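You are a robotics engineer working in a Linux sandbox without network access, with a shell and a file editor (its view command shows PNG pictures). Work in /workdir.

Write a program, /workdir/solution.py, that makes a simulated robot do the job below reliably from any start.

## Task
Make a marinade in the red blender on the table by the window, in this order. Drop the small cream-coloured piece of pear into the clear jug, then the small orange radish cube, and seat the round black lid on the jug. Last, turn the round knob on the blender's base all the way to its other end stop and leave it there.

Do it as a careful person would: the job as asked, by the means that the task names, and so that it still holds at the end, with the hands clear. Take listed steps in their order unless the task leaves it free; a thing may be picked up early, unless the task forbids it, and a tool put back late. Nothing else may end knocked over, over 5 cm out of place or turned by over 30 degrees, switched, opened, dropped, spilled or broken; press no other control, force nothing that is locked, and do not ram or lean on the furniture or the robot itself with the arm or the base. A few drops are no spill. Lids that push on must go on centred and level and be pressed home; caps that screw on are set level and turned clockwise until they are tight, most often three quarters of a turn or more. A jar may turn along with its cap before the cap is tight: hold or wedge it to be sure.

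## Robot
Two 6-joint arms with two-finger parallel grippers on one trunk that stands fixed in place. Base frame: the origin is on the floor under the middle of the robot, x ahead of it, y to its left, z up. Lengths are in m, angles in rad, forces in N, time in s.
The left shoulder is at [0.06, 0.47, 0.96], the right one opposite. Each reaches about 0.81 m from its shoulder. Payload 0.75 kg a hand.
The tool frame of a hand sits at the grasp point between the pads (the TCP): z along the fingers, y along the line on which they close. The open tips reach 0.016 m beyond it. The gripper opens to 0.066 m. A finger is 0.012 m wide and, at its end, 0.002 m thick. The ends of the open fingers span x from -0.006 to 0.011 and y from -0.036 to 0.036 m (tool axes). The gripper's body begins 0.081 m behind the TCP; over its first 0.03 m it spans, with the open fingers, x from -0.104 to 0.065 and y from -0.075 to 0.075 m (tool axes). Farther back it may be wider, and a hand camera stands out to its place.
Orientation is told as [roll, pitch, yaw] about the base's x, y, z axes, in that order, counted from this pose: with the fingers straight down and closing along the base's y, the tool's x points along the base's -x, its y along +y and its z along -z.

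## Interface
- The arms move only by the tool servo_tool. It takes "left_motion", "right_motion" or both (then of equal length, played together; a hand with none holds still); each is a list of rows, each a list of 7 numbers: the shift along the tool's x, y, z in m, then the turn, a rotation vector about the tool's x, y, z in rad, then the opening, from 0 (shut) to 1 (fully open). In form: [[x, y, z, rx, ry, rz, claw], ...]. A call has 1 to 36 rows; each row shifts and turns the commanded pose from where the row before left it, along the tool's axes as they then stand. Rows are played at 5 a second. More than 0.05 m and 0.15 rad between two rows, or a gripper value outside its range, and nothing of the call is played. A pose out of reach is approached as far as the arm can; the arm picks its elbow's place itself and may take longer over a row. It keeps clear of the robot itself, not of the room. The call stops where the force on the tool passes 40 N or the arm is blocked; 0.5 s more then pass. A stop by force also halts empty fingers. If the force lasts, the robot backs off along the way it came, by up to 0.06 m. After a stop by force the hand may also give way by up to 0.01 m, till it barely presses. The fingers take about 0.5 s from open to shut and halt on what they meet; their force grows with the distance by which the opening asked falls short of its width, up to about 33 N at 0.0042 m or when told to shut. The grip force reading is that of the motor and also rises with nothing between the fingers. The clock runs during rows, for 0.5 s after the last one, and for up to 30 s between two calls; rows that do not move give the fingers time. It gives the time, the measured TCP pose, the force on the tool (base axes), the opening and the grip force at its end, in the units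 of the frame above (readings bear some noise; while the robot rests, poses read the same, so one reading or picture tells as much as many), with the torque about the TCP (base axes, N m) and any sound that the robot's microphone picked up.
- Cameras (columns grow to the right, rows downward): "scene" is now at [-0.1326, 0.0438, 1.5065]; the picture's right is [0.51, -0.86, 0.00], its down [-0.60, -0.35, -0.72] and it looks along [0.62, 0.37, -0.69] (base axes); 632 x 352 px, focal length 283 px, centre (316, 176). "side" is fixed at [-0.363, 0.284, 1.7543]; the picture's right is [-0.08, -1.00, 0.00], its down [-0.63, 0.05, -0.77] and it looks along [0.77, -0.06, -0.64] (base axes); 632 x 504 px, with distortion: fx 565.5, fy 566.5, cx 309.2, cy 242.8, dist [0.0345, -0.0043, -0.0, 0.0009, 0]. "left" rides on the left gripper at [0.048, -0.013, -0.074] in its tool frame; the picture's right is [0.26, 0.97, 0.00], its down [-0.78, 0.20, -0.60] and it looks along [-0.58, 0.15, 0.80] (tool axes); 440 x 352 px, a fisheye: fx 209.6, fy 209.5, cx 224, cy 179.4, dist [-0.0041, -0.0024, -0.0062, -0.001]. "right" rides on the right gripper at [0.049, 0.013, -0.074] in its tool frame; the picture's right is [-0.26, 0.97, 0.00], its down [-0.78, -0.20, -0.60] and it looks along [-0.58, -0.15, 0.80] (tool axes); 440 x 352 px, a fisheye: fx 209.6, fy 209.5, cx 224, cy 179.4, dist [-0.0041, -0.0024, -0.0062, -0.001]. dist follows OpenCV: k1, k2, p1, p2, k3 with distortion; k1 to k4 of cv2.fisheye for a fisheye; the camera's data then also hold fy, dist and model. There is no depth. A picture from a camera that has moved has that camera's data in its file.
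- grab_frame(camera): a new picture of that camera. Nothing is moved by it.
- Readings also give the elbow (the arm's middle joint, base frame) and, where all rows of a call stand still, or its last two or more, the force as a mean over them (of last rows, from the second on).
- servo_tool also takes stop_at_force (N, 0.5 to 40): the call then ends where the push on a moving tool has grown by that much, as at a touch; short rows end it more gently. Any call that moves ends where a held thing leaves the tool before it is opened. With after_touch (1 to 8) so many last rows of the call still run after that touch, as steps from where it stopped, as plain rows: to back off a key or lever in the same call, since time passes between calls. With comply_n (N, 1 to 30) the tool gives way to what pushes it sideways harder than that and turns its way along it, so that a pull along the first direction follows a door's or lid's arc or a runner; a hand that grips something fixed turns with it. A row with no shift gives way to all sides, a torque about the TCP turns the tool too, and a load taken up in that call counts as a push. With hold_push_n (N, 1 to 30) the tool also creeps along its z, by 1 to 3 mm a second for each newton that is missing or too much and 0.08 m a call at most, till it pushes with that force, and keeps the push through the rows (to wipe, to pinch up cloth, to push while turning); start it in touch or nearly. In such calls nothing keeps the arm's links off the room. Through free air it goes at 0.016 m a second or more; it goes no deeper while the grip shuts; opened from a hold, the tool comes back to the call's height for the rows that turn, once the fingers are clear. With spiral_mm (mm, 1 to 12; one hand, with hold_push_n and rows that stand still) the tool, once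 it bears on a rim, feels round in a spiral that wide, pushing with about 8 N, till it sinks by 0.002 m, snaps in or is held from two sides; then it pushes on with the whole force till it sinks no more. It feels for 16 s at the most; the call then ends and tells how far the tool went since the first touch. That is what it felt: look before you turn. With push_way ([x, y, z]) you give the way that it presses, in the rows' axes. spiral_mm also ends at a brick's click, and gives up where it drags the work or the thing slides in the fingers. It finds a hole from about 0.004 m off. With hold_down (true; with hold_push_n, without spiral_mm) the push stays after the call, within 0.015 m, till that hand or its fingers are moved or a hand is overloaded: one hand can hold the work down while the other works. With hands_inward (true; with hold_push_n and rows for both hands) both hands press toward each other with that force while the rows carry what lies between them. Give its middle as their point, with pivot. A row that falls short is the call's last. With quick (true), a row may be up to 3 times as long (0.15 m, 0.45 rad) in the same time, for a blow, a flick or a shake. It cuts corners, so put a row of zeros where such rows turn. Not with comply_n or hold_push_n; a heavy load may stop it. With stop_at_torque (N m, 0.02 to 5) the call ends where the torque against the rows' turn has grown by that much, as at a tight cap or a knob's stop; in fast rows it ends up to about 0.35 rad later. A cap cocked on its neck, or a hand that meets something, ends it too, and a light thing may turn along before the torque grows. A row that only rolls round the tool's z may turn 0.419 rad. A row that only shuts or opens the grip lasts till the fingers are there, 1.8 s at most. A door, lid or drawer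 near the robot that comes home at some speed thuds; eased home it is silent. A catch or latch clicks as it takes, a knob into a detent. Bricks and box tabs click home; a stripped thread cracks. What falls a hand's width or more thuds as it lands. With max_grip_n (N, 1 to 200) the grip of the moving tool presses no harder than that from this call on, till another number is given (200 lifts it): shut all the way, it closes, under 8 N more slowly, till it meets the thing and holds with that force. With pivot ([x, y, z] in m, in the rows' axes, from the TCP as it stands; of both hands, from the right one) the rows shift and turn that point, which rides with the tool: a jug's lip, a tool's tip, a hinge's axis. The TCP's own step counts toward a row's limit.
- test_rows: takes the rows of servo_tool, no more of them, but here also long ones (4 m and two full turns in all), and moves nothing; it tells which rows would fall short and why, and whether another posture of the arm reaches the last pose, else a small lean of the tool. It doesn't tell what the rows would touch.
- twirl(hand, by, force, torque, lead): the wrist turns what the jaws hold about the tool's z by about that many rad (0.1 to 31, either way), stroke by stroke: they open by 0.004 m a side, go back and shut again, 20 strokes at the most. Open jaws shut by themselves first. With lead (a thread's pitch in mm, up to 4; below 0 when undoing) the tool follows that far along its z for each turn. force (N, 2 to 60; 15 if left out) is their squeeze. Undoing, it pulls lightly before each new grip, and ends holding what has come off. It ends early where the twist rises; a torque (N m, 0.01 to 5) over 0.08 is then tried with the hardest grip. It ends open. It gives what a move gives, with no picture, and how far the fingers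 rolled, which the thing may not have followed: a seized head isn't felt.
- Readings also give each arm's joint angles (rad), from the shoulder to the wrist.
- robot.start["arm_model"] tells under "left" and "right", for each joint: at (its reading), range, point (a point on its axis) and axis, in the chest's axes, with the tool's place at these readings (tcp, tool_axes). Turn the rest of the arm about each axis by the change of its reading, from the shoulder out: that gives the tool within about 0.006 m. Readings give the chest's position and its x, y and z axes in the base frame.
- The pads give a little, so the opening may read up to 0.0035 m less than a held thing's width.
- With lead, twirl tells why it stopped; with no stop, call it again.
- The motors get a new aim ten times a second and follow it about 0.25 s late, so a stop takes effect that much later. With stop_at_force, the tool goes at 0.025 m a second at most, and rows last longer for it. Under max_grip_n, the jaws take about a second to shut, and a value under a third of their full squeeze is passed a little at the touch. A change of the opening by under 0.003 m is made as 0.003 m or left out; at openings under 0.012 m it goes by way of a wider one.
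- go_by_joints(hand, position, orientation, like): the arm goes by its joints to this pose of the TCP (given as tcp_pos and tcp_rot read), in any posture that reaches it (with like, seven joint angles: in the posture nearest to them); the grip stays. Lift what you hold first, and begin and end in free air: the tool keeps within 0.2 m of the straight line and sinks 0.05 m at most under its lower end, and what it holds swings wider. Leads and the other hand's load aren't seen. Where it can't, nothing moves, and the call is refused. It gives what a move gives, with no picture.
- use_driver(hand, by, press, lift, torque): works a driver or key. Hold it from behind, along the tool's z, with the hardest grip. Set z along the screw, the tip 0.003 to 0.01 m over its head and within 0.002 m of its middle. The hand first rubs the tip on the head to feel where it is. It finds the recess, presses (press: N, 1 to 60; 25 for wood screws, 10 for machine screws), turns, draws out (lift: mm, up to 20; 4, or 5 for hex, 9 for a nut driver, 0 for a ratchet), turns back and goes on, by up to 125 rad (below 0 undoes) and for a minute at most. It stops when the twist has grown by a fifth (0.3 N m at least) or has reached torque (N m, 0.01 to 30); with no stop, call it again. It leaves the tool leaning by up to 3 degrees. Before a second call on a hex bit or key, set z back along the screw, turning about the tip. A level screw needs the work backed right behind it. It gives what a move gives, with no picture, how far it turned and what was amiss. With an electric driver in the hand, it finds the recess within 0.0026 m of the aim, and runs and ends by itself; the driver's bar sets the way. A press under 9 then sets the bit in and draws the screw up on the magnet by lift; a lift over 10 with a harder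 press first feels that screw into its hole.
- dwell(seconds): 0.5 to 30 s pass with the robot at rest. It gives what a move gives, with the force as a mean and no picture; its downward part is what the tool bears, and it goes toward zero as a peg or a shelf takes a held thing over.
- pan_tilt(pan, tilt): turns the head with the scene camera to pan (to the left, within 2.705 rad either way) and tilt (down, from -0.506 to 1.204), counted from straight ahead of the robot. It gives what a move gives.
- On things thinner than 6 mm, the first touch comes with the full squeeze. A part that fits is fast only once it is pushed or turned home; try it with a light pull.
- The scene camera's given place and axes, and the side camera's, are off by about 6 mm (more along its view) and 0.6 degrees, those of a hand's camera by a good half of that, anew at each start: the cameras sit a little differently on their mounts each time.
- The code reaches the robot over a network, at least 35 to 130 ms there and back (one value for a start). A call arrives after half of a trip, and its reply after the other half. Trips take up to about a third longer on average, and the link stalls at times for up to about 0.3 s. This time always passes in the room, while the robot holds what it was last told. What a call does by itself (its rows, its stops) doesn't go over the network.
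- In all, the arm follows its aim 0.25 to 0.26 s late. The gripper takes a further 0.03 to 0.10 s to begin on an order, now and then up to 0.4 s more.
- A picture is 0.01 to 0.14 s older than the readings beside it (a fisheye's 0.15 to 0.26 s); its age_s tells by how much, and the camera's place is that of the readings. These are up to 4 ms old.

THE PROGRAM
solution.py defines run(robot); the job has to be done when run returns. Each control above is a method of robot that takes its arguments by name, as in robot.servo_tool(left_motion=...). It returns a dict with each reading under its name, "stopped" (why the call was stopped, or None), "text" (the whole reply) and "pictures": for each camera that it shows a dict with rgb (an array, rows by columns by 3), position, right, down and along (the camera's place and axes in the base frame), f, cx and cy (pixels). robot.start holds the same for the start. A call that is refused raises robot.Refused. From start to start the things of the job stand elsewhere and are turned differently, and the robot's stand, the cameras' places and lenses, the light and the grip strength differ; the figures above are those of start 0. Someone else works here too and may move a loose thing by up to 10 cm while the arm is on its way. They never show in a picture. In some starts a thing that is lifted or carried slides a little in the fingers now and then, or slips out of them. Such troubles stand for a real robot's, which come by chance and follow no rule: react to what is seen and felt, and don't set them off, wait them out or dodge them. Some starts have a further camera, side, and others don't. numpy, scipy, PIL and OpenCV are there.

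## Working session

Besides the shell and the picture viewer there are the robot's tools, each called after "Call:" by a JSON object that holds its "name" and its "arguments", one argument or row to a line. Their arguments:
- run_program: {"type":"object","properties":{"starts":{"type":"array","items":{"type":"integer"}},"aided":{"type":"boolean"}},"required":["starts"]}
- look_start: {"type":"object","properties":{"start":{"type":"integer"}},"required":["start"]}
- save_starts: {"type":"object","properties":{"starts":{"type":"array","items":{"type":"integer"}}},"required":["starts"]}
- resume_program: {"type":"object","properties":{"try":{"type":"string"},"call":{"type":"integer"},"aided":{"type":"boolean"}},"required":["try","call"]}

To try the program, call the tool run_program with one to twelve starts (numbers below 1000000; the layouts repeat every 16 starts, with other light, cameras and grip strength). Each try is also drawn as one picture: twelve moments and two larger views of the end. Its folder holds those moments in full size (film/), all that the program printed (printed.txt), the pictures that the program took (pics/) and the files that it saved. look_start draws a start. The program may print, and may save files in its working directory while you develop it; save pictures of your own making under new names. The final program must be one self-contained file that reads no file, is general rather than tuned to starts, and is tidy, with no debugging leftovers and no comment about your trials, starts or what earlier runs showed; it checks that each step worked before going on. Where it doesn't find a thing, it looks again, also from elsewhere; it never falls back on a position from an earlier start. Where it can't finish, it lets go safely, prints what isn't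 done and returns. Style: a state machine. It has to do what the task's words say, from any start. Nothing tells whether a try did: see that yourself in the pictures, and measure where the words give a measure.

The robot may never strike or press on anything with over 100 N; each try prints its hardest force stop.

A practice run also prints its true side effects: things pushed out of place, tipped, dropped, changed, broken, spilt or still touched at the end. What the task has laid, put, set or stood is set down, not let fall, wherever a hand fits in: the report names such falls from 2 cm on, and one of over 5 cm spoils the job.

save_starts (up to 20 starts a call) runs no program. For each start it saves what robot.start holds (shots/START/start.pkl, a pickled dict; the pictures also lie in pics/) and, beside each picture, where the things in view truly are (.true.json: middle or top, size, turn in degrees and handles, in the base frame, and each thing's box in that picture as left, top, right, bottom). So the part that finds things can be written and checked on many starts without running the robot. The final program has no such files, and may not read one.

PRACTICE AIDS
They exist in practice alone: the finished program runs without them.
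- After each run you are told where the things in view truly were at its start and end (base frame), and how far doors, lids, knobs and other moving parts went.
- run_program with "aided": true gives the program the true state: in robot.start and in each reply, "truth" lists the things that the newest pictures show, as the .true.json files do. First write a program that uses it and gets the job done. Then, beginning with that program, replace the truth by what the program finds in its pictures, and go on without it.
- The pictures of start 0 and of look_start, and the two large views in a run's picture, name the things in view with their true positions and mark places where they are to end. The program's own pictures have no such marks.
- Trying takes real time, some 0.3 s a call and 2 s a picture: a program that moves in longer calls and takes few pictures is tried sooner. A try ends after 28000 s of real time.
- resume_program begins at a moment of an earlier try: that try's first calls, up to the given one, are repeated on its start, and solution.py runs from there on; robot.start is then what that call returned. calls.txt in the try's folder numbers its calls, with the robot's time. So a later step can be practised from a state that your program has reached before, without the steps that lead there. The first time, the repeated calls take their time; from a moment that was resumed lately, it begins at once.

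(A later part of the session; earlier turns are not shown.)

```bash
cd /workdir && cat -n src/c_things.py | cut -c4-; cat -n src/d_kin.py | cut -c4-
```

```text
  1	
  2	
  3	# ---------------------------------------------------------------------------------------------
  4	# The pieces of pear and radish
  5	# ---------------------------------------------------------------------------------------------
  6	def piece_cue(view, kind):
  7	    """An image in which the piece is brighter than the cloth, and the pixels that may be either."""
  8	    red, green, blue = np.moveaxis(np.log(smooth(view.rgb, 0.6) + 20), -1, 0)
  9	    if kind == "radish":
 10	        return np.minimum(red - green, 2 * (green - blue)), view.open
 11	    return red, view.open * cv2.erode(((red - green < 0.2) & (green > 3.9)).astype(np.float32), np.ones((3, 3)))
 12	
 13	
 14	def piece_hints(view, cloth, cue):
 15	    """Where on the table blobs of a piece's size break the cloth's pattern, the strongest first."""
 16	    steps = 12
 17	    pixels = view.project(cloth.grid(cloth.middle, cloth.REACH, steps)[0])
 18	    known = sample(cue[1], pixels) > 0.99
 19	    level = sample(cue[0], pixels) * known
 20	    inner, outer = (smooth(level, sigma) / (smooth(known, sigma) + 1e-6) for sigma in (1.3, 4))
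 21	    blob = np.where(known & (smooth(known, 2.5) > 0.6), inner - outer, -9)
 22	    neighbours = np.sort([np.roll(blob, (a * steps, b * steps), (0, 1))
 23	                          for a, b in itertools.product((-1, 0, 1), repeat=2) if a or b], 0)
 24	    count = (neighbours > -9).sum(0)
 25	    score = (blob - np.take_along_axis(neighbours, (7 - count // 4)[None], 0)[0]) * (count > 0)
 26	    peaks = (score == cv2.dilate(score, np.ones((9, 9)))) & (score > 0.02)
 27	    places = view.on_level(pixels[peaks][np.argsort(-score[peaks])], TABLE_Z + 0.012)
 28	    return list(places[(cloth.margin(places) > -0.03) & (unit(places - view.pos)[:, 2] < -0.65)])
 29	
 30	
 31	def match_piece(view, cloth, kind, cue, hint):
 32	    """How well a piece shows next to the hint (about 1 at best), its middle and its yaw.
 33	
 34	    A piece has a closed outline that the cloth doesn't explain, and outshines the white checks.
 35	    The pear, which is nearly as white as they are, also has to hide the stripes.
 36	    """
 37	    steps, size = 32, PIECE_SIZE[kind]
 38	    behind = view.on_level(view.project(hint), TABLE_Z)
 39	    points, coords = cloth.grid(behind, 2, steps)
 40	    pixels, away = view.project(points), norm(points - behind)
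 41	    level, known, shown = sample(cue[0], pixels), sample(cue[1], pixels) > 0.99, sample(view.open, pixels) > 0.99
 42	    stripes = smooth(np.sign(np.round(np.cos(2 * np.pi * coords), 6)).sum(-1), 0.5 + view.pixel_size(hint) * steps / CHECK)
 43	    slope, pattern = (np.array(np.gradient(smooth(image, 0.8))) for image in (level, stripes))
 44	    shared, steepness = (slope * pattern).sum(0), (pattern ** 2).sum(0)
 45	    around = known & (away > 0.022)
 46	    borders, white = around & (steepness > steepness.max() / 4), around & (stripes > 1.6) & (away < 0.06)
 47	    if borders.sum() < 100 or white.sum() < 20:
 48	        return Match(0.0, hint, 0.0)
 49	    contrast = np.percentile(shared[borders] / steepness[borders], 75)
 50	    slope *= shown * np.clip(1 - contrast * shared / ((slope ** 2).sum(0) + 1e-9), 0, 1)
 51	    slope /= np.hypot(np.hypot(*slope), 0.02)
 52	    closure = -np.gradient(slope[0], axis=0) - np.gradient(slope[1], axis=1)
 53	    corners = np.array([(i * x, j * y, z) for i, j in itertools.product((-1, 1), repeat=2) for x, y, z in (
 54	        (0.5, 0.3, 0), (0.33, 0.5, 0), (0.4, 0.2, 0.5), (0.25, 0.38, 0.5), (0.4, 0.35, -0.35))]) * size
 55	    fits = []
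 56	    for yaw in np.radians(np.arange(0, 180 if kind == "pear" else 90, 10)):
 57	        shadow = view.on_level(view.project(hint + corners @ turn(yaw * UP).T), TABLE_Z) - behind
 58	        hull = cv2.convexHull(np.round(16 * (24 + shadow @ cloth.axes[:, ::-1] * steps / CHECK)).astype(np.int32))
 59	        inside = cv2.fillConvexPoly(np.zeros((49, 49), np.uint8), hull, 255, cv2.LINE_AA, 4) / 255
 60	        fit = cv2.filter2D(closure, -1, inside * 16 / cv2.arcLength(hull, True)) * (away < 0.015)
 61	        fits.append((fit.max(), np.unravel_index(np.argmax(fit), fit.shape), yaw))
 62	    score, peak, yaw = max(fits)
 63	    core = norm((points - points[peak]) @ turn(yaw * UP) / (size - 0.005)) < 0.55
 64	    shine = np.median(level[core]) - np.percentile(level[white], 85) - (0.25 if kind == "radish" else 0)
 65	    striped = (shared[core].sum() + 0.5 * contrast) / (max(contrast, 0.2) * (steepness[core].sum() + 1))
 66	    score += 2 * min(shine, 0.05) - (0.4 * max(striped, 0) if kind == "pear" else 0)
 67	    score *= shown[core].all() and known[core].mean() > 0.75
 68	    return Match(score, view.on_level(pixels[peak], TABLE_Z + size[2] / 2), yaw)
 69	
 70	
 71	def find_piece(view, cloth, kind, expected=None):
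 72	    """The matches at the strongest hints in a view, and where the piece is expected."""
 73	    cue = piece_cue(view, kind)
 74	    hints = piece_hints(view, cloth, cue)[:10] + ([] if expected is None else [expected])
 75	    return [match_piece(view, cloth, kind, cue, hint) for hint in hints]
 76	
 77	
 78	# ---------------------------------------------------------------------------------------------
 79	# The blender
 80	# ---------------------------------------------------------------------------------------------
 81	class Blender:
 82	    """Where the blender stands and which way its dial faces."""
 83	
 84	    DISC_RADIUS, DISC_REACH, DIAL_HEIGHT, DIAL_RISE = 0.036, 0.081, 0.085, 0.06
 85	
 86	    def __init__(self, foot, facing):
 87	        self.foot, self.facing = at_height(foot, TABLE_Z), facing
 88	        self.mouth = self.foot + JUG_PROFILE[-1, 1] * UP
 89	        self.outward = unit(heading(facing) + self.DIAL_RISE * UP)
 90	        self.disc = self.foot + self.DISC_REACH * heading(facing) + self.DIAL_HEIGHT * UP
 91	
 92	    @staticmethod
 93	    def spot(view):
 94	        """The foot under the largest red patch of the base's size, roughly; or None."""
 95	        red, green, blue = np.moveaxis(smooth(view.rgb, 1.0), -1, 0)
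 96	        mask = cv2.morphologyEx((red > 1.6 * np.maximum(green, blue) + 8).astype(np.uint8), cv2.MORPH_CLOSE, np.ones((5, 5)))
 97	        best, largest = None, 0.003
 98	        for left, top, width, height, area in cv2.connectedComponentsWithStats(mask)[2][1:]:
 99	            middle = view.on_level((left + width / 2, top + height / 2), TABLE_Z + 0.042)
100	            scale = view.pixel_size(middle)
101	            if 0.1 < width * scale < 0.3 and area * scale ** 2 > largest and norm(middle[:2]) < 1.3:
102	                best, largest = at_height(middle, TABLE_Z), area * scale ** 2
103	        return best
104	
105	    @classmethod
106	    def fit(cls, views, foot, facing=None, reach=0.02):
107	        """The blender that the views show within reach of this foot, and how well they agree."""
108	        images = [redness(view) for view in views]
109	        base = rings(BASE_PROFILE)
110	
111	        def contours(value, with_disc):
112	            blender = cls(value[:2], value[2])
113	            for view, image in zip(views, images):
114	                points, normals = outline(view, blender.foot + base, 100)
115	                lateral = unit(np.cross(UP, blender.foot - view.pos))
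116	                inward = -((points - blender.foot) @ lateral / 0.085)[:, None] * lateral
117	                slopes = np.stack(np.broadcast_arrays((1, 0, 0), (0, 1, 0), 0, inward), 1)
118	                yield view, image, points + value[3] * inward, normals, slopes
119	                if with_disc and unit(view.pos - blender.disc) @ blender.outward > 0.3:
120	                    points, normals = outline(view, blender.disc_points(), 48)
121	                    slopes = np.stack(np.broadcast_arrays((1, 0, 0), (0, 1, 0), np.cross(UP, points - blender.foot), 0), 1)
122	                    yield view, -image, points, normals, slopes
123	
124	        reaches = [r for r in (0.04, 0.02, 0.01, 0.005) if r <= reach]
125	        value = fit_edges(lambda v: contours(v, False), (*foot[:2], 0, 0.001), (reach, reach, 1, 0.001), reaches, 0.12)[0]
126	        angles = np.radians(np.arange(0, 360, 3)) if facing is None else facing + np.radians([0, 3, -3, 6, -6, 9, -9])
127	        value[2] = max(angles, key=lambda a: sum(cls(value[:2], a).disc_contrast(*pair) for pair in zip(views, images)))
128	        value, _, agree = fit_edges(lambda v: contours(v, True), value, (0.005, 0.005, 0.05, 0.001), (0.005, 0.003, 0.003), 0.12)
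129	        return cls(value[:2], value[2]), agree
130	
131	    def disc_points(self):
132	        rim = self.DISC_RADIUS * circle(self.outward, 48)
133	        sunk = (rim @ heading(self.facing + np.pi / 2)) ** 2 / (2 * self.DISC_REACH)
134	        return self.disc + np.concatenate([rim, rim - sunk[:, None] * self.outward])
135	
136	    def disc_contrast(self, view, image):
137	        """How much redder it is round the dial's black disc than on it."""
138	        if unit(view.pos - self.disc) @ self.outward < 0.15:
139	            return 0.0
140	        rim = circle(self.outward, 24)
141	        points = self.disc + np.stack([0.03 * rim, 0.043 * rim - 0.008 * self.outward])
142	        inner, outer = sample(np.clip(image, 0, 0.3), view.project(points))
143	        return np.sum((outer - inner) * view.shows(points[0]) * view.shows(points[1]))
144	
145	    def shows_in(self, view):
146	        return view.shows(self.foot + rings(BASE_PROFILE, 12)).mean() > 0.6
147	
148	    def agreement(self, view):
149	        """How much of the base's outline the view shows where it should be, in per cent."""
150	        points, normals = outline(view, self.foot + rings(BASE_PROFILE), 100)
151	        strength = edges(view, redness(view), points, normals, 0.008 / view.pixel_size(self.foot))[1]
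152	        return np.sum(strength > 0.1)
153	
154	    def dial_angle(self, view):
155	        """How far the bar on the dial is turned clockwise from upright, and how clearly it shows (1 at best)."""
156	        right = unit(np.cross(UP, self.outward))
157	        across, along = np.mgrid[-24:25, -24:25] * 0.0006
158	        points = self.disc + 0.022 * self.outward + across[..., None] * right + along[..., None] * np.cross(self.outward, right)
159	        pixels = view.project(points)
160	        slope = np.gradient(smooth(sample(np.sqrt(view.rgb.mean(-1) + 10), pixels), 1.0))
161	        slope = (slope[0] - 1j * slope[1]) * (sample(view.open, pixels) > 0.99) * (np.hypot(across, along) < 0.012)
162	        grain = np.sum(slope ** 2) / (np.sum(np.abs(slope) ** 2) + 1e-9)
163	        return (np.angle(grain) / 2 + 0.5) % np.pi - 0.5, np.abs(grain)
164	
165	    def floor_warmth(self, view):
166	        """A map of how much redder than blue the floor of the jug looks; NaN where it is hidden."""
167	        across, along = np.mgrid[-10:11, -10:11] * 0.005
168	        pixels = view.project(self.foot + np.stack(np.broadcast_arrays(across, along, 0.187), -1))
169	        warmth = sample(smooth(view.rgb[..., 0] - view.rgb[..., 2], 1.3), pixels)
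170	        return np.where((sample(view.open, pixels) > 0.99) & (np.hypot(across, along) < 0.046), warmth, np.nan)
171	
172	    def hide(self, view):
173	        for profile in (BASE_PROFILE + (0.002, 0), JUG_PROFILE):
174	            view.hide(self.foot + rings(profile, 24), 1)
175	        view.hide_balls([self.disc + 0.014 * self.outward], [0.024])
176	
177	
178	# ---------------------------------------------------------------------------------------------
179	# The lid
180	# ---------------------------------------------------------------------------------------------
181	def blackness(view):
182	    """High on black things, and low alike on the white, the green and the shaded parts of the cloth."""
183	    _, green, blue = np.moveaxis(np.log(smooth(view.rgb, 0.6) + 20), -1, 0)
184	    return -green - 2.5 * (green - blue)
185	
186	
187	def find_lid(view, cloth):
188	    """The foot of the lid on the table, and how well it shows (1 at best)."""
189	    steps, radius, height = 10, LID_PROFILE[1, 0], 0.018
190	    image = blackness(view)
191	    points = cloth.grid(cloth.middle, cloth.REACH, steps)[0]
192	    pixels = view.project(points + height * UP)
193	    level = sample(image, pixels)
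194	    slope = np.array(np.gradient(smooth(level, 0.7) - 0.7 * smooth(level, 3)))
195	    slope *= (sample(view.open, pixels) > 0.99) / np.hypot(np.hypot(*slope), 0.05)
196	    closure = -np.gradient(slope[0], axis=0) - np.gradient(slope[1], axis=1)
197	    size = radius * steps / CHECK
198	    disc = np.clip(size + 0.5 - np.hypot(*np.mgrid[-20:21, -20:21]), 0, 1) / (2 * np.pi * size)
199	    fit = cv2.filter2D(closure, -1, disc) * (cloth.margin(points) > 0)
200	    around = heading(np.arange(72) * np.pi / 36)
201	
202	    def contours(value):
203	        rim = at_height(value, TABLE_Z + height) + value[2] * around
204	        normals = unit(view.project(rim + 0.001 * around) - view.project(rim))
205	        yield view, image, rim, normals, np.stack(np.broadcast_arrays((1, 0, 0), (0, 1, 0), around), 1)
206	
207	    peaks = fit == cv2.dilate(fit, np.ones((7, 7)))
208	    fits = [fit_edges(contours, (*first[:2], radius), (0.01, 0.01, 0.001), (0.008, 0.004, 0.003), 0.12)
209	            for first in points[peaks][np.argsort(-fit[peaks])[:3]]]
210	    value, _, agree = max(fits, key=lambda result: result[2])
211	    return at_height(value, TABLE_Z), agree * np.sqrt(view.shows(at_height(value, TABLE_Z + height) + radius * around).mean())
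212	
213	
214	def fit_raised_lid(views, foot, doubt=0.01):
215	    """The foot and the axis of the lid near this foot, and how well these views from the side agree.
216	
217	    The dome mirrors the window, so the lid shows as a dark band at its near side, and as any
218	    change of colour at its far side.
219	    """
220	    images = [np.sqrt(smooth(view.rgb, 0.6) + 10) for view in views]
221	
222	    def contours(value):
223	        axis = unit(UP + (value[3], value[4], 0))
224	        around = circle(axis, 90)
225	        for view, image in zip(views, images):
226	            dark = -image.mean(-1)
227	            facing = around @ unit(np.cross(axis, np.cross(view.pos - value[:3], axis)))
228	            for (radius, height), part, cue, way in ((LID_PROFILE[0], facing > 0.5, dark, 1), (LID_PROFILE[2], facing > 0.4, dark, -1),
229	                                                     (LID_PROFILE[2], facing < 0.1, image / np.sqrt(3), 1)):
230	                spokes = radius * around[part] + (height - 0.015) * axis
231	                points = value[:3] + spokes
232	                along = unit(view.project(points + 0.001 * np.cross(axis, around[part])) - view.project(points))
233	                normals = way * np.stack([-along[:, 1], along[:, 0]], -1)
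234	                slopes = np.broadcast_arrays(*np.eye(3), np.cross((0, 1, 0), spokes), np.cross((-1, 0, 0), spokes))
235	                yield view, cue, points, normals, np.stack(slopes, 1)
236	
237	    spread, reaches = doubt * np.array([1, 1, 1, 10, 10]), np.linspace(0.003 + doubt, 0.003, 4)
238	    value, _, agree = fit_edges(contours, (*(foot + 0.015 * UP), 0, 0), spread, reaches, 1.2)
239	    axis = unit(UP + (value[3], value[4], 0))
240	    return value[:3] - 0.015 * axis, axis, agree
241	
242	
243	def fit_held_lid(view, foot, axis):
244	    """The foot and the axis of the lid in the view of the hand that holds it, and how well that agrees."""
245	    image = np.sqrt((smooth(view.rgb, 0.8) + 10) / 3)
246	    body, knob = rings(LID_PROFILE[:3]) - KNOB_GRIP, rings([LID_PROFILE[3], LID_PROFILE[3] - (0, 0.009)]) - KNOB_GRIP
247	
248	    def contours(value):
249	        rot = turn((value[3], value[4], 0))
250	        behind = view.placed(view.pos, view.rot)
251	        behind.hide(value[:3] + knob @ rot.T, 2)
252	        for seen, shape, count in ((behind, body, 150), (view, knob, 40)):
253	            points, normals = outline(view, value[:3] + shape @ rot.T, count)
254	            spokes = points - value[:3]
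255	            sharp = (shape is body) | (spokes @ rot[:, 2] > knob[:, 2].max() - 0.001)
256	            slopes = np.broadcast_arrays(*np.eye(3), np.cross((1, 0, 0), spokes), np.cross((0, 1, 0), spokes))
257	            yield seen, image, points[sharp], normals[sharp], np.stack(slopes, 1)[sharp]
258	
259	    guess = (*(foot + KNOB_GRIP[2] * axis), *np.cross(UP, axis)[:2])
260	    value, _, agree = fit_edges(contours, guess, (0.005, 0.005, 0.005, 0.1, 0.1), (0.008, 0.005, 0.003, 0.002), 1.0)
261	    axis = turn((value[3], value[4], 0))[:, 2]
262	    return value[:3] - KNOB_GRIP[2] * axis, axis, agree
  1	# ---------------------------------------------------------------------------------------------
  2	# Kinematics. A posture is (waist, shoulder, elbow, forearm roll, wrist pitch, wrist roll).
  3	# ---------------------------------------------------------------------------------------------
  4	SHOULDER = {"left": np.array([0.06, 0.47, 0.96]), "right": np.array([0.06, -0.47, 0.96])}
  5	UPPER_ARM, FOREARM, HAND, CRANK = 0.3059, 0.30, 0.1997, 0.1961
  6	LOWEST = np.array([-2.0, -1.5, 0.38, -2.9, -1.72, -2.9])
  7	HIGHEST = np.array([2.0, 1.17, 2.98, 2.9, 2.08, 2.9])
  8	STRAIGHT = 0.15     # under this pitch the wrist counts as straight
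  9	FINGERS_DOWN = np.diag([-1.0, 1.0, -1.0])
 10	FLANGE = np.array([[0.0, 0.0, 1.0], [0.0, 1.0, 0.0], [-1.0, 0.0, 0.0]])
 11	FULL_OPENING = 0.066
 12	
 13	
 14	def about(axis, angle):
 15	    angle = np.asarray(angle, float)
 16	    a, b = (axis + 1) % 3, (axis + 2) % 3
 17	    matrix = np.zeros(angle.shape + (3, 3))
 18	    matrix[..., axis, axis] = 1
 19	    matrix[..., a, a] = matrix[..., b, b] = np.cos(angle)
 20	    matrix[..., b, a] = np.sin(angle)
 21	    matrix[..., a, b] = -np.sin(angle)
 22	    return matrix
 23	
 24	
 25	def aimed(yaw, tilt):
 26	    """The tool's axes with the fingers raised by tilt from straight down toward yaw."""
 27	    return about(2, yaw) @ about(1, -tilt) @ FINGERS_DOWN
 28	
 29	
 30	def forward(side, q):
 31	    """The TCP, the tool's axes, the elbow and the wrist of one posture or of many."""
 32	    q = np.moveaxis(np.asarray(q, float), -1, 0)
 33	    waist = about(2, q[0])
 34	    forearm = waist @ about(1, q[1] + q[2] - np.pi / 2)
 35	    elbow = SHOULDER[side] + UPPER_ARM * (waist @ about(1, q[1] + CRANK))[..., 2]
 36	    wrist = elbow + FOREARM * forearm[..., 0]
 37	    rot = forearm @ about(0, q[3]) @ about(1, q[4]) @ about(0, q[5]) @ FLANGE
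 38	    return wrist + HAND * rot[..., 2], rot, elbow, wrist
 39	
 40	
 41	def postures(side, pos, rot):
 42	    """The postures within the joints' ranges that give this pose."""
 43	    wrist = pos - HAND * rot[:, 2] - SHOULDER[side]
 44	    cosine = (wrist @ wrist - UPPER_ARM ** 2 - FOREARM ** 2) / (2 * UPPER_ARM * FOREARM)
 45	    if abs(cosine) > 1:
 46	        return []
 47	    bend = np.arccos(cosine)
 48	    lean = np.arctan2(norm(wrist[:2]), wrist[2]) - np.arctan2(FOREARM * np.sin(bend), UPPER_ARM + FOREARM * cosine)
 49	    arm = [bearing(wrist), lean - CRANK, bend + CRANK]
 50	    rest = (about(2, arm[0]) @ about(1, arm[1] + arm[2] - np.pi / 2)).T @ rot @ FLANGE.T
 51	    found = [np.array(arm + [np.arctan2(s * rest[1, 0], -s * rest[2, 0]), s * np.arccos(np.clip(rest[0, 0], -1, 1)),
 52	                             np.arctan2(s * rest[0, 1], s * rest[0, 2])]) for s in (1, -1)]
 53	    return [q for q in found if within_range(q)]
 54	
 55	
 56	def within_range(q):
 57	    return bool(np.all(q >= LOWEST) and np.all(q <= HIGHEST))
 58	
 59	
 60	def jacobian(side, q):
 61	    """How the tool turns and shifts with each joint."""
 62	    pos, rot = forward(side, np.vstack([q, q + 1e-5 * np.eye(6)]))[:2]
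 63	    return np.vstack([turn_of(rot[1:] @ rot[0].T).T, (pos[1:] - pos[0]).T]) / 1e-5
 64	
 65	
 66	def posture_near(side, pos, rot, q):
 67	    """The posture next to q for this pose; near a straight wrist the turn gives way, not the place."""
 68	    weight = np.array([1, 1, 1, 10, 10, 10])
 69	    start = q = np.array(q, float)
 70	    for _ in range(8):
 71	        now, axes = forward(side, q)[:2]
 72	        slope = jacobian(side, q) * weight[:, None]
 73	        miss = np.concatenate([turn_of(rot @ axes.T), pos - now]) * weight
 74	        step = np.linalg.solve(slope.T @ slope + 0.002 * np.eye(6), slope.T @ miss - 0.002 * (q - start))
 75	        q = q + step * min(1.0, 0.5 / (np.abs(step).max() + 1e-9))
 76	        if np.abs(step).max() < 1e-4:
 77	            break
 78	    return q
 79	
 80	
 81	def spread_along(path, steps, shares):
 82	    """The postures at these shares of a path's length, given the lengths of its steps."""
 83	    length = np.append(0, np.cumsum(steps + 1e-9))
 84	    return np.stack([np.interp(shares * length[-1], length, joint) for joint in path.T], -1)
 85	
 86	
 87	def between(first, last):
 88	    """A path between two postures. The two rolls pause while the wrist is straight, as rows can't tell them apart there."""
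 89	    change = last - first
 90	    enter, leave = np.sort(np.clip((np.array([-STRAIGHT, STRAIGHT]) - first[4]) / (change[4] or 1e-9), 0, 1))
 91	    shares = np.repeat([[0.0], [enter], [leave], [1.0]], 6, 1)
 92	    if leave - enter < 0.8:
 93	        shares[1:3, [3, 5]] = enter / (1 - leave + enter)
 94	    corners = first + shares * change
 95	    steps = np.abs(np.diff(corners, axis=0)).max(1)
 96	    return spread_along(corners, steps, np.linspace(0, 1, 2 + int(steps.sum() / 0.05)))
 97	
 98	
 99	def through(stops):
100	    return np.concatenate([[stops[0]]] + [between(a, b)[1:] for a, b in zip(stops, stops[1:])])
101	
102	
103	def steerable(path):
104	    """Whether the forearm hardly rolls where the wrist is straight."""
105	    return np.abs(np.diff(path[:, 3])) @ (np.abs(path[1:, 4]) < 0.7 * STRAIGHT) < 0.2
106	
107	
108	def wrist_ahead(path):
109	    """How far the wrist is ahead of the waist's axis; on the axis, rows can't tell the waist where to go."""
110	    return UPPER_ARM * np.sin(path[:, 1] + CRANK) + FOREARM * np.sin(path[:, 1] + path[:, 2])
111	
112	
113	def paced(side, path, pace):
114	    """Postures along a path, one for each row, that start and end gently; pace is in m a row."""
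115	    pos, rot = forward(side, path)[:2]
116	    swing = norm(turn_of(rot[1:] @ rot[:-1].transpose(0, 2, 1)))
117	    steps = np.max([norm(np.diff(pos, axis=0)), 0.25 * swing, 0.25 * np.abs(np.diff(path, axis=0)).max(1)], 0)
118	    count = int(steps.sum() / pace) + 3
119	    speed = np.minimum(1, np.minimum(np.arange(1, count + 1) / 2.5, np.arange(count, 0, -1) / 3.5))
120	    return spread_along(path, steps, np.cumsum(speed) / speed.sum())
121	
122	
123	# ---------------------------------------------------------------------------------------------
124	# The robot's body as a set of balls (x, y, z, radius)
125	# ---------------------------------------------------------------------------------------------
126	FINGER_BALLS = np.array([(0.003, 0.001, 0.011, 0.006), (0.003, 0.003, 0.001, 0.008), (0.003, 0.007, -0.012, 0.012),
127	                         (0.003, 0.012, -0.028, 0.016), (0.003, 0.017, -0.046, 0.02), (0.002, 0.022, -0.066, 0.022)])
128	HAND_BALLS = np.array(
129	    [(0.0, y, -0.1, 0.03) for y in (-0.058, -0.029, 0.029, 0.058)]
130	    + [(0.0, 0.0, z, 0.038) for z in (-0.115, -0.145, -0.175)]
131	    + [(-0.05, 0.0, -0.115, 0.024), (-0.088, 0.0, -0.104, 0.032), (-0.092, 0.0, -0.125, 0.03),
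132	       (0.035, 0.0, -0.098, 0.022), (0.05, 0.013, -0.084, 0.017), (0.05, -0.013, -0.084, 0.017)])
133	FINGERS = np.s_[:2 * len(FINGER_BALLS)]
134	LINK_RADII = np.array([0.045, 0.058, 0.058, 0.045, 0.04, 0.04, 0.04, 0.048, 0.045, 0.045, 0.045])
135	UPPER_ARM_BALLS = np.s_[-3:]
136	
137	
138	def tool_balls(opening):
139	    finger = FINGER_BALLS + (0, opening / 2, 0, 0)
140	    return np.concatenate([finger, finger * (1, -1, 1, 1), HAND_BALLS])
141	
142	
143	def body_balls(side, path, balls):
144	    """The centres and radii of these balls on the tool, then of the arm's links, along a path."""
145	    pos, rot, elbow, wrist = forward(side, path)
146	    on_tool = pos[:, None] + np.einsum("nij,kj->nki", rot, balls[:, :3])
147	    forearm = wrist[:, None] + np.linspace(0, 1, 8)[:, None] * (elbow - wrist)[:, None]
148	    upper_arm = elbow[:, None] + np.linspace(0.2, 0.6, 3)[:, None] * (SHOULDER[side] - elbow)[:, None]
149	    return np.concatenate([on_tool, forearm, upper_arm], 1), np.concatenate([balls[:, 3], LINK_RADII])
```

```bash
cd /workdir && for f in e_arm f_room g_poses; do cat -n src/$f.py | cut -c4-; done
```

```text
  1	
  2	
  3	# ---------------------------------------------------------------------------------------------
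  4	# An arm with soft joints, whose errors are learned from its camera
  5	# ---------------------------------------------------------------------------------------------
  6	class Arm:
  7	    """Postures and poses are true ones in the cloth's frame, unless called reading or command."""
  8	
  9	    # Reading less command after a joint has moved backward and forward, and its growth with the reach.
 10	    LAG = np.array([[0.003, 0.009, 0.004, 0.002, 0.005, 0.003], [-0.003, -0.007, -0.007, -0.002, -0.002, -0.003]])
 11	    SAG = np.array([[0.0, 0.097, 0.025, 0.0, 0.0, 0.0], [0.0, 0.031, 0.017, 0.0, 0.0, 0.0]])
 12	    # The errors: the joints' zeros, the arm's place, the camera's place and turn on the hand.
 13	    ZERO, PLACE, MOUNT, MOUNT_TURN = np.s_[0:6], np.s_[6:9], np.s_[9:12], np.s_[12:15]
 14	    SPREAD = np.array([0.013, 0.008, 0.008, 0.045, 0.04, 0.05, 0.009, 0.007, 0.002] + [0.004] * 3 + [0.005] * 3)
 15	    WOBBLE = np.diag([0.002] * 3 + [0.0007] * 3) ** 2
 16	    FAST, SLOW, CREEP = 0.03, 0.012, 0.005
 17	
 18	    def __init__(self, robot, side):
 19	        self.robot, self.side = robot, side
 20	        self.errors, self.doubt = np.zeros(15), np.diag(self.SPREAD ** 2)
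 21	        self.sightings = []
 22	        self.rolls_wanted, self.rolls_seen = list(np.radians([0, 80, -80, 40, -40])), []
 23	        self.lag, self.way = self.LAG.copy(), np.zeros(6, int)
 24	        self.command = self.mount = None
 25	        self.in_step = False    # whether the command is known to be the robot's own
 26	        self.note(robot.start)
 27	        self.claw = min(1.0, self.width / FULL_OPENING)
 28	        self.load = np.zeros((0, 4))
 29	        self.rest = self.reading.copy()
 30	
 31	    def note(self, reply):
 32	        angles = np.array(reply[self.side + "_joint angles"])[[0, 1, 3, 4, 5, 6]]
 33	        mirror = -1 if self.side == "left" else 1
 34	        rot = Rotation.from_euler("xyz", reply[self.side + "_tcp_rot"]).as_matrix() @ FINGERS_DOWN
 35	        self.reading = posture_near(self.side, np.array(reply[self.side + "_tcp_pos"]), rot,
 36	                                    angles * (mirror, 1, 1, mirror, 1, mirror))
 37	        self.width = reply[self.side + "_grip_width"]
 38	        self.reply = reply
 39	
 40	    def posture(self):
 41	        return self.reading + self.errors[self.ZERO]
 42	
 43	    def pose(self, posture=None):
 44	        pos, rot = forward(self.side, self.posture() if posture is None else posture)[:2]
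 45	        return pos + self.errors[self.PLACE], rot
 46	
 47	    def postures(self, pos, rot):
 48	        return postures(self.side, pos - self.errors[self.PLACE], rot)
 49	
 50	    def posture_for(self, pos, rot, near):
 51	        return posture_near(self.side, pos - self.errors[self.PLACE], rot, near)
 52	
 53	    def balls(self, path=None, opening=None):
 54	        """The balls that cover the fingers, the hand, its load and the links, along a path."""
 55	        on_tool = np.concatenate([tool_balls(self.width if opening is None else opening), self.load])
 56	        centres, radii = body_balls(self.side, self.posture()[None] if path is None else path, on_tool)
 57	        return centres + self.errors[self.PLACE], radii
 58	
 59	    # -- seeing -------------------------------------------------------------------------------
 60	    def camera(self, reading, errors):
 61	        pos, rot = forward(self.side, reading + errors[self.ZERO])[:2]
 62	        return (pos + errors[self.PLACE] + rot @ (self.mount[0] + errors[self.MOUNT]),
 63	                rot @ turn(errors[self.MOUNT_TURN]) @ self.mount[1])
 64	
 65	    def picture(self):
 66	        """The hand camera's view from where the arm is thought to be."""
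 67	        view = View(self.robot.grab_frame(camera=self.side)["pictures"][self.side])
 68	        if self.mount is None:
 69	            pos, rot = forward(self.side, self.reading)[:2]
 70	            self.mount = (view.pos - pos) @ rot, rot.T @ view.rot
 71	        return view.placed(*self.camera(self.reading, self.errors))
 72	
 73	    def register(self, view, cloth):
 74	        """The view as the cloth places it, if that shows, with its covariance; else None."""
 75	        moved = [self.camera(self.reading, self.errors + 1e-5 * e) for e in np.eye(15)]
 76	        slope = np.array([np.append(turn_of(rot @ view.rot.T), pos - view.pos) for pos, rot in moved]).T / 1e-5
 77	        expected = slope @ self.doubt @ slope.T + np.diag([0.015] * 3 + [0.006] * 3) ** 2
 78	        return cloth.register(view, expected)
 79	
 80	    def learn(self, view, covariance):
 81	        """Fits the arm's errors to all the places where its camera has been found, this one included."""
 82	        self.sightings.append((self.reading, view.pos, view.rot, np.linalg.inv(np.linalg.cholesky(covariance + self.WOBBLE))))
 83	        readings, places, axes, scales = map(np.array, zip(*self.sightings))
 84	
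 85	        def misfit(errors):
 86	            pos, rot = self.camera(readings, errors)
 87	            miss = np.hstack([turn_of(axes @ rot.transpose(0, 2, 1)), places - pos])
 88	            return np.append(np.einsum("nij,nj->ni", scales, miss), errors / self.SPREAD)
 89	
 90	        fit = least_squares(misfit, self.errors, x_scale=self.SPREAD, loss="soft_l1", f_scale=2.0)
 91	        self.errors, self.doubt = fit.x, np.linalg.inv(fit.jac.T @ fit.jac)
 92	
 93	    # -- moving -------------------------------------------------------------------------------
 94	    def leading(self, reading):
 95	        """The command that leaves the joints at this reading, given the way that each has come."""
 96	        pos, _, elbow, wrist = forward(self.side, reading)
 97	        reach = (0.4 * elbow + 0.33 * wrist + 0.27 * pos - SHOULDER[self.side]) @ heading(reading[0])
 98	        return reading - (self.lag + reach * self.SAG)[self.way, np.arange(6)]
 99	
100	    def synchronise(self):
101	        """Makes the commanded pose a known one, by a move to where the arm is."""
102	        command = self.leading(self.reading)
103	        pos, rot = forward(self.side, command)[:2]
104	        angles = Rotation.from_matrix(rot @ FINGERS_DOWN).as_euler("xyz")
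105	        try:
106	            self.note(self.robot.go_by_joints(hand=self.side, position=pos.tolist(), orientation=angles.tolist(),
107	                                              like=list(self.reply[self.side + "_joint angles"])))
108	            self.command, self.in_step = command, not self.reply["stopped"]
109	        except self.robot.Refused:
110	            self.command = self.reading
111	
112	    def play(self, rows, **options):
113	        """False if the rows were stopped or fell short; either resets the commanded pose."""
114	        for first in range(0, len(rows), 36):
115	            self.note(self.robot.servo_tool(**{self.side + "_motion": rows[first:first + 36]}, **options))
116	            if self.reply["stopped"] or "out of reach" in self.reply["text"]:
117	                self.in_step = False
118	                return False
119	        return True
120	
121	    def rows(self, commands):
122	        """The rows that take the commanded pose through these postures."""
123	        rows = []
124	        for first, last in zip(commands, commands[1:]):
125	            for count in itertools.count(1):
126	                pos, rot = forward(self.side, np.linspace(first, last, count + 1))[:2]
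127	                shift = np.einsum("nij,ni->nj", rot[:-1], np.diff(pos, axis=0))
128	                swing = turn_of(rot[:-1].transpose(0, 2, 1) @ rot[1:])
129	                if norm(shift).max() < 0.048 and norm(swing).max() < 0.145:
130	                    break
131	            rows += np.hstack([shift, swing, np.full((count, 1), self.claw)]).tolist()
132	        return rows
133	
134	    def follow(self, path, pace, free=True):
135	        """Takes the joints along a path, leading each by its friction. False if it was stopped."""
136	        joints = np.arange(6)
137	        if not self.in_step:
138	            self.synchronise()
139	        aim, moved, commands = self.reading, np.zeros(6, bool), [self.command]
140	        for reading in paced(self.side, np.vstack([aim, path - self.errors[self.ZERO]]), pace):
141	            ahead = (reading - aim) * (2 * self.way - 1)
142	            going = (ahead > np.where(moved, 0, 0.001)) | (ahead < -0.002)
143	            self.way = np.where(going, reading > aim, self.way).astype(int)
144	            aim = np.where(going, reading, aim)
145	            moved |= going
146	            commands.append(np.where(moved, self.leading(aim), self.command))
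147	        self.command = commands[-1]
148	        done = self.play(self.rows(commands))
149	        if done and free:
150	            miss = moved * np.clip(self.reading - aim, -0.012, 0.012)
151	            self.lag[self.way, joints] += 0.6 * miss
152	            self.lag[1 - self.way, joints] += 0.2 * miss
153	        return done
154	
155	    def line(self, pos, rot):
156	        """The path on which the TCP goes straight to a pose."""
157	        here, axes = self.pose()
158	        swing = turn_of(rot @ axes.T)
159	        path = [self.posture()]
160	        for share in np.linspace(0, 1, 2 + int(norm(pos - here) / 0.02 + norm(swing) / 0.1))[1:]:
161	            path.append(self.posture_for(here + share * (pos - here), turn(share * swing) @ axes, path[-1]))
162	        return np.array(path)
163	
164	    def short_of(self, goal):
165	        """How far the tool is from where a posture has it; a turn counts as at the back of the fingers."""
166	        (here, axes), (pos, rot) = self.pose(), self.pose(goal)
167	        return max(norm(pos - here), 0.08 * norm(turn_of(rot @ axes.T)))
168	
169	    def settle(self, goal):
170	        """Takes up what little a move has left of the way to a posture, and tells whether the arm is there."""
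171	        for _ in range(3):
172	            if 0.0015 < self.short_of(goal) < 0.03 and not self.follow(goal[None], self.SLOW):
173	                return False
174	        arrived = self.short_of(goal) < 0.008
175	        self.in_step &= arrived
176	        return arrived
177	
178	    def relax(self):
179	        """Takes back whatever the hand presses with."""
180	        if self.in_step:
181	            commands = np.linspace(self.command, self.leading(self.reading), 4)
182	            self.command = commands[-1]
183	            self.play(self.rows(commands))
184	
185	    def wait(self):
186	        self.play([[0.0] * 6 + [self.claw]])
187	
188	    def grip(self, opening, force=None):
189	        """Sets the fingers' opening (m) and gives them the time to get there."""
190	        self.claw = float(np.clip(opening / FULL_OPENING, 0, 1))
191	        for _ in range(3):
192	            if self.play([[0.0] * 6 + [self.claw]] * 3, **({"max_grip_n": force} if force else {})):
193	                break
194	        return self.width
195	
196	    def holds(self):
197	        return self.claw == 0 and self.width > 0.012
  1	
  2	
  3	# ---------------------------------------------------------------------------------------------
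  4	# Keeping clear
  5	# ---------------------------------------------------------------------------------------------
  6	def posts(foot, shapes):
  7	    """Upright cylinders (x, y, radius, low, high) from shapes (radius, low, high) over a foot."""
  8	    return np.array([(foot[0], foot[1], radius, foot[2] + low, foot[2] + high) for radius, low, high in shapes])
  9	
 10	
 11	def inside_out(*excess):
 12	    """The signed distance to a solid, from how far a point lies beyond each of its bounds."""
 13	    excess = np.stack(excess, -1)
 14	    return norm(np.maximum(excess, 0)) + np.minimum(excess.max(-1), 0)
 15	
 16	
 17	def off_posts(points, shapes):
 18	    """The signed distances from a table of points to the nearest of these cylinders."""
 19	    x, y, z = np.moveaxis(points, -1, 0)
 20	    px, py, radius, low, high = shapes.T[..., None, None]
 21	    return inside_out(np.hypot(x - px, y - py) - radius, np.maximum(z - high, low - z)).min(0)
 22	
 23	
 24	class Room:
 25	    """What stands in the arms' way, as upright cylinders under the things' names."""
 26	
 27	    SHELF = (0.18, 0.63, 0.835)     # front, half width and top of the plate that bears the arms
 28	    TRUNK = np.concatenate([posts(at_height(shoulder, 0.8), [(0.075, 0, 0.1), (0.055, 0, 0.2)]) for shoulder in SHOULDER.values()]
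 29	                           + [posts((-0.1, 0, 0.8), [(0.12, 0, 0.85)])])
 30	    MARGIN = 0.035
 31	
 32	    def __init__(self, arms):
 33	        self.arms = arms
 34	        self.things = {}
 35	        self.random = np.random.default_rng(0)
 36	
 37	    def clearance(self, arm, path, opening=None, handled=()):
 38	        """The least free space round the arm at each posture; fingers and load may touch what is handled."""
 39	        centres, radii = arm.balls(path, opening)
 40	        gaps = {name: off_posts(centres, shapes) for name, shapes in self.things.items()}
 41	        gaps["table"] = centres[..., 2] - TABLE_Z
 42	        on_board = centres - arm.errors[arm.PLACE]
 43	        x, y, z = np.moveaxis(on_board, -1, 0)
 44	        gaps["shelf"] = inside_out(x - self.SHELF[0], np.abs(y) - self.SHELF[1], z - self.SHELF[2])
 45	        gaps["trunk"] = off_posts(on_board, self.TRUNK)
 46	        gaps["trunk"][:, UPPER_ARM_BALLS] = 1
 47	        for other in self.arms:
 48	            if other is not arm:
 49	                others, sizes = other.balls()
 50	                near = norm(others[0] - centres.mean((0, 1))) < 0.2 + norm(centres - centres.mean((0, 1))).max()
 51	                if near.any():
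 52	                    gaps["arm"] = (norm(centres[:, :, None] - others[0, near]) - sizes[near]).min(-1)
 53	        load = np.s_[len(radii) - len(LINK_RADII) - len(arm.load):-len(LINK_RADII)]
 54	        for name in set(handled) & set(gaps):
 55	            gaps[name][:, FINGERS] = gaps[name][:, load] = 1
 56	        return (np.min(list(gaps.values()), 0) - radii).min(1)
 57	
 58	    def route(self, arm, goal, allowed=None):
 59	        """A free path to a posture, or None. Next to its ends it may be as tight as they are.
 60	
 61	        allowed tells of places whether the TCP may pass there.
 62	        """
 63	        start = arm.posture()
 64	        ends = np.array([start, goal])
 65	        tight, places = self.clearance(arm, ends), arm.pose(ends)[0]
 66	        ahead = min(0.06, wrist_ahead(ends).min() - 0.01)
 67	
 68	        def free(path, margin):
 69	            passed = arm.pose(path)[0]
 70	            needed = np.minimum(margin, (tight - 0.003 + 0.2 * norm(passed[:, None] - places)).min(1))
 71	            clear = (self.clearance(arm, path) >= needed) & (wrist_ahead(path) > ahead)
 72	            return clear & allowed(passed) if allowed else clear
 73	
 74	        def passable(first, last, margin):
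 75	            leg = between(first, last)
 76	            return steerable(leg) and free(leg, margin).all()
 77	
 78	        if passable(start, goal, self.MARGIN):
 79	            return between(start, goal)
 80	        for margin, spread in ((self.MARGIN, 0.3), (0.025, 0.45), (0.015, 0.6)):
 81	            # Stops on the way keep the hand's slope as far as they can, and always with a load.
 82	            aside = self.random.normal(0, spread, (400, 6)) * (0.5, 1, 1, 0, 0, 0) * self.random.uniform(0.2, 1.5, (400, 1))
 83	            aside[:, 4] = -aside[:, 1] - aside[:, 2]
 84	            stops = start + np.clip(self.random.uniform(-0.2, 1.2, (400, 1)), 0, 1) * (goal - start) + aside
 85	            stops = stops[[within_range(q) for q in stops]] if len(arm.load) else np.clip(stops, LOWEST, HIGHEST)
 86	            stops = np.vstack([ends, stops[free(stops, margin + 0.005) & (np.abs(stops[:, 4]) > STRAIGHT)][:120]])
 87	            spots = np.hstack([arm.pose(stops)[0] * (1.5, 1.5, 1), 0.1 * stops])
 88	            cost = norm(spots[:, None] - spots) + 0.05
 89	            for _ in range(400):
 90	                length, previous = dijkstra(cost, indices=1, return_predecessors=True)
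 91	                if np.isinf(length[0]):
 92	                    break
 93	                chain = [0]
 94	                while chain[-1] != 1:
 95	                    chain.append(previous[chain[-1]])
 96	                blocked = [(a, b) for a, b in zip(chain, chain[1:]) if not passable(stops[a], stops[b], margin)]
 97	                if not blocked:
 98	                    return through(stops[chain])
 99	                for a, b in blocked:
100	                    cost[a, b] = cost[b, a] = 0
101	        return None
102	
103	    def strain(self, arm, path, opening=None, handled=()):
104	        """How awkward a series of postures is; infinite if it is out of range or touches something."""
105	        gap = self.clearance(arm, path, opening, handled).min()
106	        room = np.minimum(path - LOWEST, HIGHEST - path).min(0)
107	        if gap < 0.004 or room.min() < 0:
108	            return np.inf
109	        twist = np.abs(path[:, [3, 5]]).max(0) @ (0.3, 0.1)
110	        stretch = 2 * max(0, 1.0 - path[:, 2].min())
111	        return 60 * max(0, 0.025 - gap) + 3 * np.maximum(0, 0.25 - room).sum() + twist + stretch
112	
113	    def plans(self, arm, options, opening=None, handled=()):
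114	        """The ways in which the arm can take these options (cost, poses, tag), the least awkward first."""
115	        found = []
116	        for cost, poses, tag in sorted(options, key=lambda option: option[0]):
117	            while found and found[0].cost <= cost:
118	                yield found.pop(0)
119	            for first in arm.postures(*poses[0]):
120	                path = [first]
121	                for pose in poses[1:]:
122	                    path += sorted(arm.postures(*pose), key=lambda q: norm(q - path[-1]))[:1]
123	                if len(path) == len(poses) and np.abs(np.diff(path + path[-1:], axis=0)).max() < 1.0:
124	                    total = cost + 0.05 * norm(first - arm.posture()) + self.strain(arm, np.array(path), opening, handled)
125	                    if np.isfinite(total):
126	                        found.append(Plan(total, arm, np.array(path), poses, tag))
127	                        found.sort(key=lambda plan: plan.cost)
128	        yield from found
129	
130	    def best(self, arm, options, opening=None, handled=()):
131	        """The least awkward plan once the other arm is out of the way, or None."""
132	        alone = copy.copy(self)
133	        alone.arms = [arm]
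134	        return next(alone.plans(arm, options, opening, handled), None)
  1	
  2	
  3	def blender_posts(blender):
  4	    """The blender, and the part of the table behind it, where the arms have no business."""
  5	    foot, front, side = blender.foot, heading(blender.facing), heading(blender.facing + np.pi / 2)
  6	    return {"base": posts(foot, [(0.086, 0, 0.075), (0.08, 0, 0.11), (0.07, 0, 0.135), (0.058, 0, 0.22)]),
  7	            "dial": posts(foot + 0.092 * front, [(0.018, 0.068, 0.102)]),
  8	            "jug": posts(foot, [(0.063, 0.22, 0.28), (0.069, 0.28, 0.355)]),
  9	            "handle": np.concatenate([posts(foot + reach * side, [(0.02, 0.215, 0.34)]) for reach in (0.08, 0.104)]),
 10	            "behind": np.concatenate([posts(foot - 0.3 * front + 0.1 * k * side, [(0.125, 0, 0.22)]) for k in range(-3, 4)])}
 11	
 12	
 13	def loose_posts(kind, centre):
 14	    if kind == "lid":
 15	        return posts(centre, [(0.072, 0, 0.024), (0.026, 0, 0.04)])
 16	    return posts(at_height(centre, TABLE_Z), [(0.016, 0, 0.02)])
 17	
 18	
 19	# ---------------------------------------------------------------------------------------------
 20	# Ways to hold the hand, as options (cost, poses, tag) for Room.plans
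 21	# ---------------------------------------------------------------------------------------------
 22	PINCH = np.array([0.0025, 0.0, 0.009])
 23	LOW_CORNER = np.array([0.011, 0.0, 0.016])
 24	HIGH_CORNER = np.array([-0.006, 0.0, 0.016])
 25	LENS = np.array([0.048, 0.0, -0.074])
 26	
 27	
 28	def looks_down(target, distances, yaws=np.radians(np.arange(0, 360, 30))):
 29	    """The camera sees the target as nearly from above as may be; earlier distances are preferred."""
 30	    for (rank, distance), yaw, tilt, lead in itertools.product(
 31	            enumerate(distances), yaws, np.radians([-20, -10, 0, 10, 20, 30]), np.radians([10, 22])):
 32	        rot = aimed(yaw, tilt)
 33	        sight = rot @ (-np.sin(lead), 0.0, np.cos(lead))
 34	        yield 2 * (tilt + lead) ** 2 - 0.5 * lead + 0.15 * rank, [(target - distance * sight - rot @ LENS, rot)], None
 35	
 36	
 37	def looks_across(arm, target):
 38	    """The camera sees the target from the side, with the table behind it."""
 39	    inward = 1 if arm.side == "right" else -1
 40	    for distance, height, tilt, swing in itertools.product(
 41	            (0.28, 0.35, 0.45, 0.55, 0.7), (0.06, 0.12), np.radians([20, 35, 50]), np.radians([-15, 0, 15, 30])):
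 42	        yaw = bearing(target - SHOULDER[arm.side]) + inward * swing
 43	        yield 3 * distance + 0.5 * tilt - 0.3 * swing, [(target - distance * heading(yaw) + height * UP, aimed(yaw, tilt))], None
 44	
 45	
 46	def piece_grasps(kind, centre, yaw):
 47	    """The fingers before the piece and round it; rather upright, square to it and across its width."""
 48	    for turned, tilt in itertools.product(np.radians(np.arange(0, 360, 15)), np.radians([*np.arange(-30, 50, 7.5), 55])):
 49	        rot = aimed(yaw + turned, tilt)
 50	        pos = at_height(centre - rot @ PINCH, TABLE_Z + 0.004 - min((rot @ LOW_CORNER)[2], (rot @ HIGH_CORNER)[2]))
 51	        cost = 0.8 * abs(tilt) + 0.75 * abs(wrap(4 * turned)) + 0.3 * (kind == "pear") * np.sin(turned) ** 2
 52	        yield cost, [(pos - 0.06 * rot[:, 2], rot), (pos, rot)], None
 53	
 54	
 55	def poses_over(arm, point, held, tilts, lifts, swings=(0, 15, -15, 30, -30)):
 56	    """A point of the tool (held) at these heights over a point, the fingers pointing away from the shoulder."""
 57	    for tilt, swing in itertools.product(tilts, np.radians(swings)):
 58	        rot = aimed(bearing(point - SHOULDER[arm.side]) + swing, tilt)
 59	        yield 0.3 * abs(tilt) + abs(swing), [(point + lift * UP - rot @ held, rot) for lift in lifts], None
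 60	
 61	
 62	def drops(arm, blender):
 63	    for lift in (0.025, 0.035, 0.05):
 64	        for cost, poses, tag in poses_over(arm, blender.mouth, PINCH, np.radians(np.arange(20, 80, 10)), [lift]):
 65	            yield cost + 10 * lift, poses, tag
 66	
 67	
 68	def lid_grasps(arm, foot, tilt):
 69	    return poses_over(arm, foot + KNOB_GRIP, LOW_CORNER, [tilt], (0.06, 0), (0, 15, -15, 30, -30, 50, -50, 70, -70))
 70	
 71	
 72	def lid_seatings(arm, blender, tilt):
 73	    return poses_over(arm, blender.mouth + KNOB_GRIP, LOW_CORNER, [tilt], (0.03, -0.02))
 74	
 75	
 76	def dial_strokes(blender):
 77	    """The fingers hold the dial at a slant from above, and swing with it round its axis.
 78	
 79	    They come and go in the plane between them, so that neither brushes it.
 80	    """
 81	    point, axis = blender.disc + 0.004 * blender.outward, -blender.outward
 82	    for slant, sweep, middle, steeper in itertools.product(
 83	            np.radians([25, 35, 45, 55, 62]), np.radians([70, 48, 36]), np.radians([0, 20, -20, 45, -45]), np.radians([0, 25, -25])):
 84	        level = aimed(blender.facing + np.pi, np.pi / 2 - blender.DIAL_RISE - slant)
 85	        turned = [turn((middle + share * sweep) * axis) @ level for share in (-0.5, -0.25, 0, 0.25, 0.5)]
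 86	        poses = [(point - rot @ HIGH_CORNER, rot) for rot in turned]
 87	        inward = np.array([np.sin(steeper), 0.0, np.cos(steeper)])
 88	        before, after = ((pos - 0.05 * rot @ inward, rot) for pos, rot in (poses[0], poses[-1]))
 89	        yield 0.6 * slant - 0.5 * sweep + 0.5 * abs(middle) + 0.2 * abs(steeper), [before] + poses + [after], sweep
```

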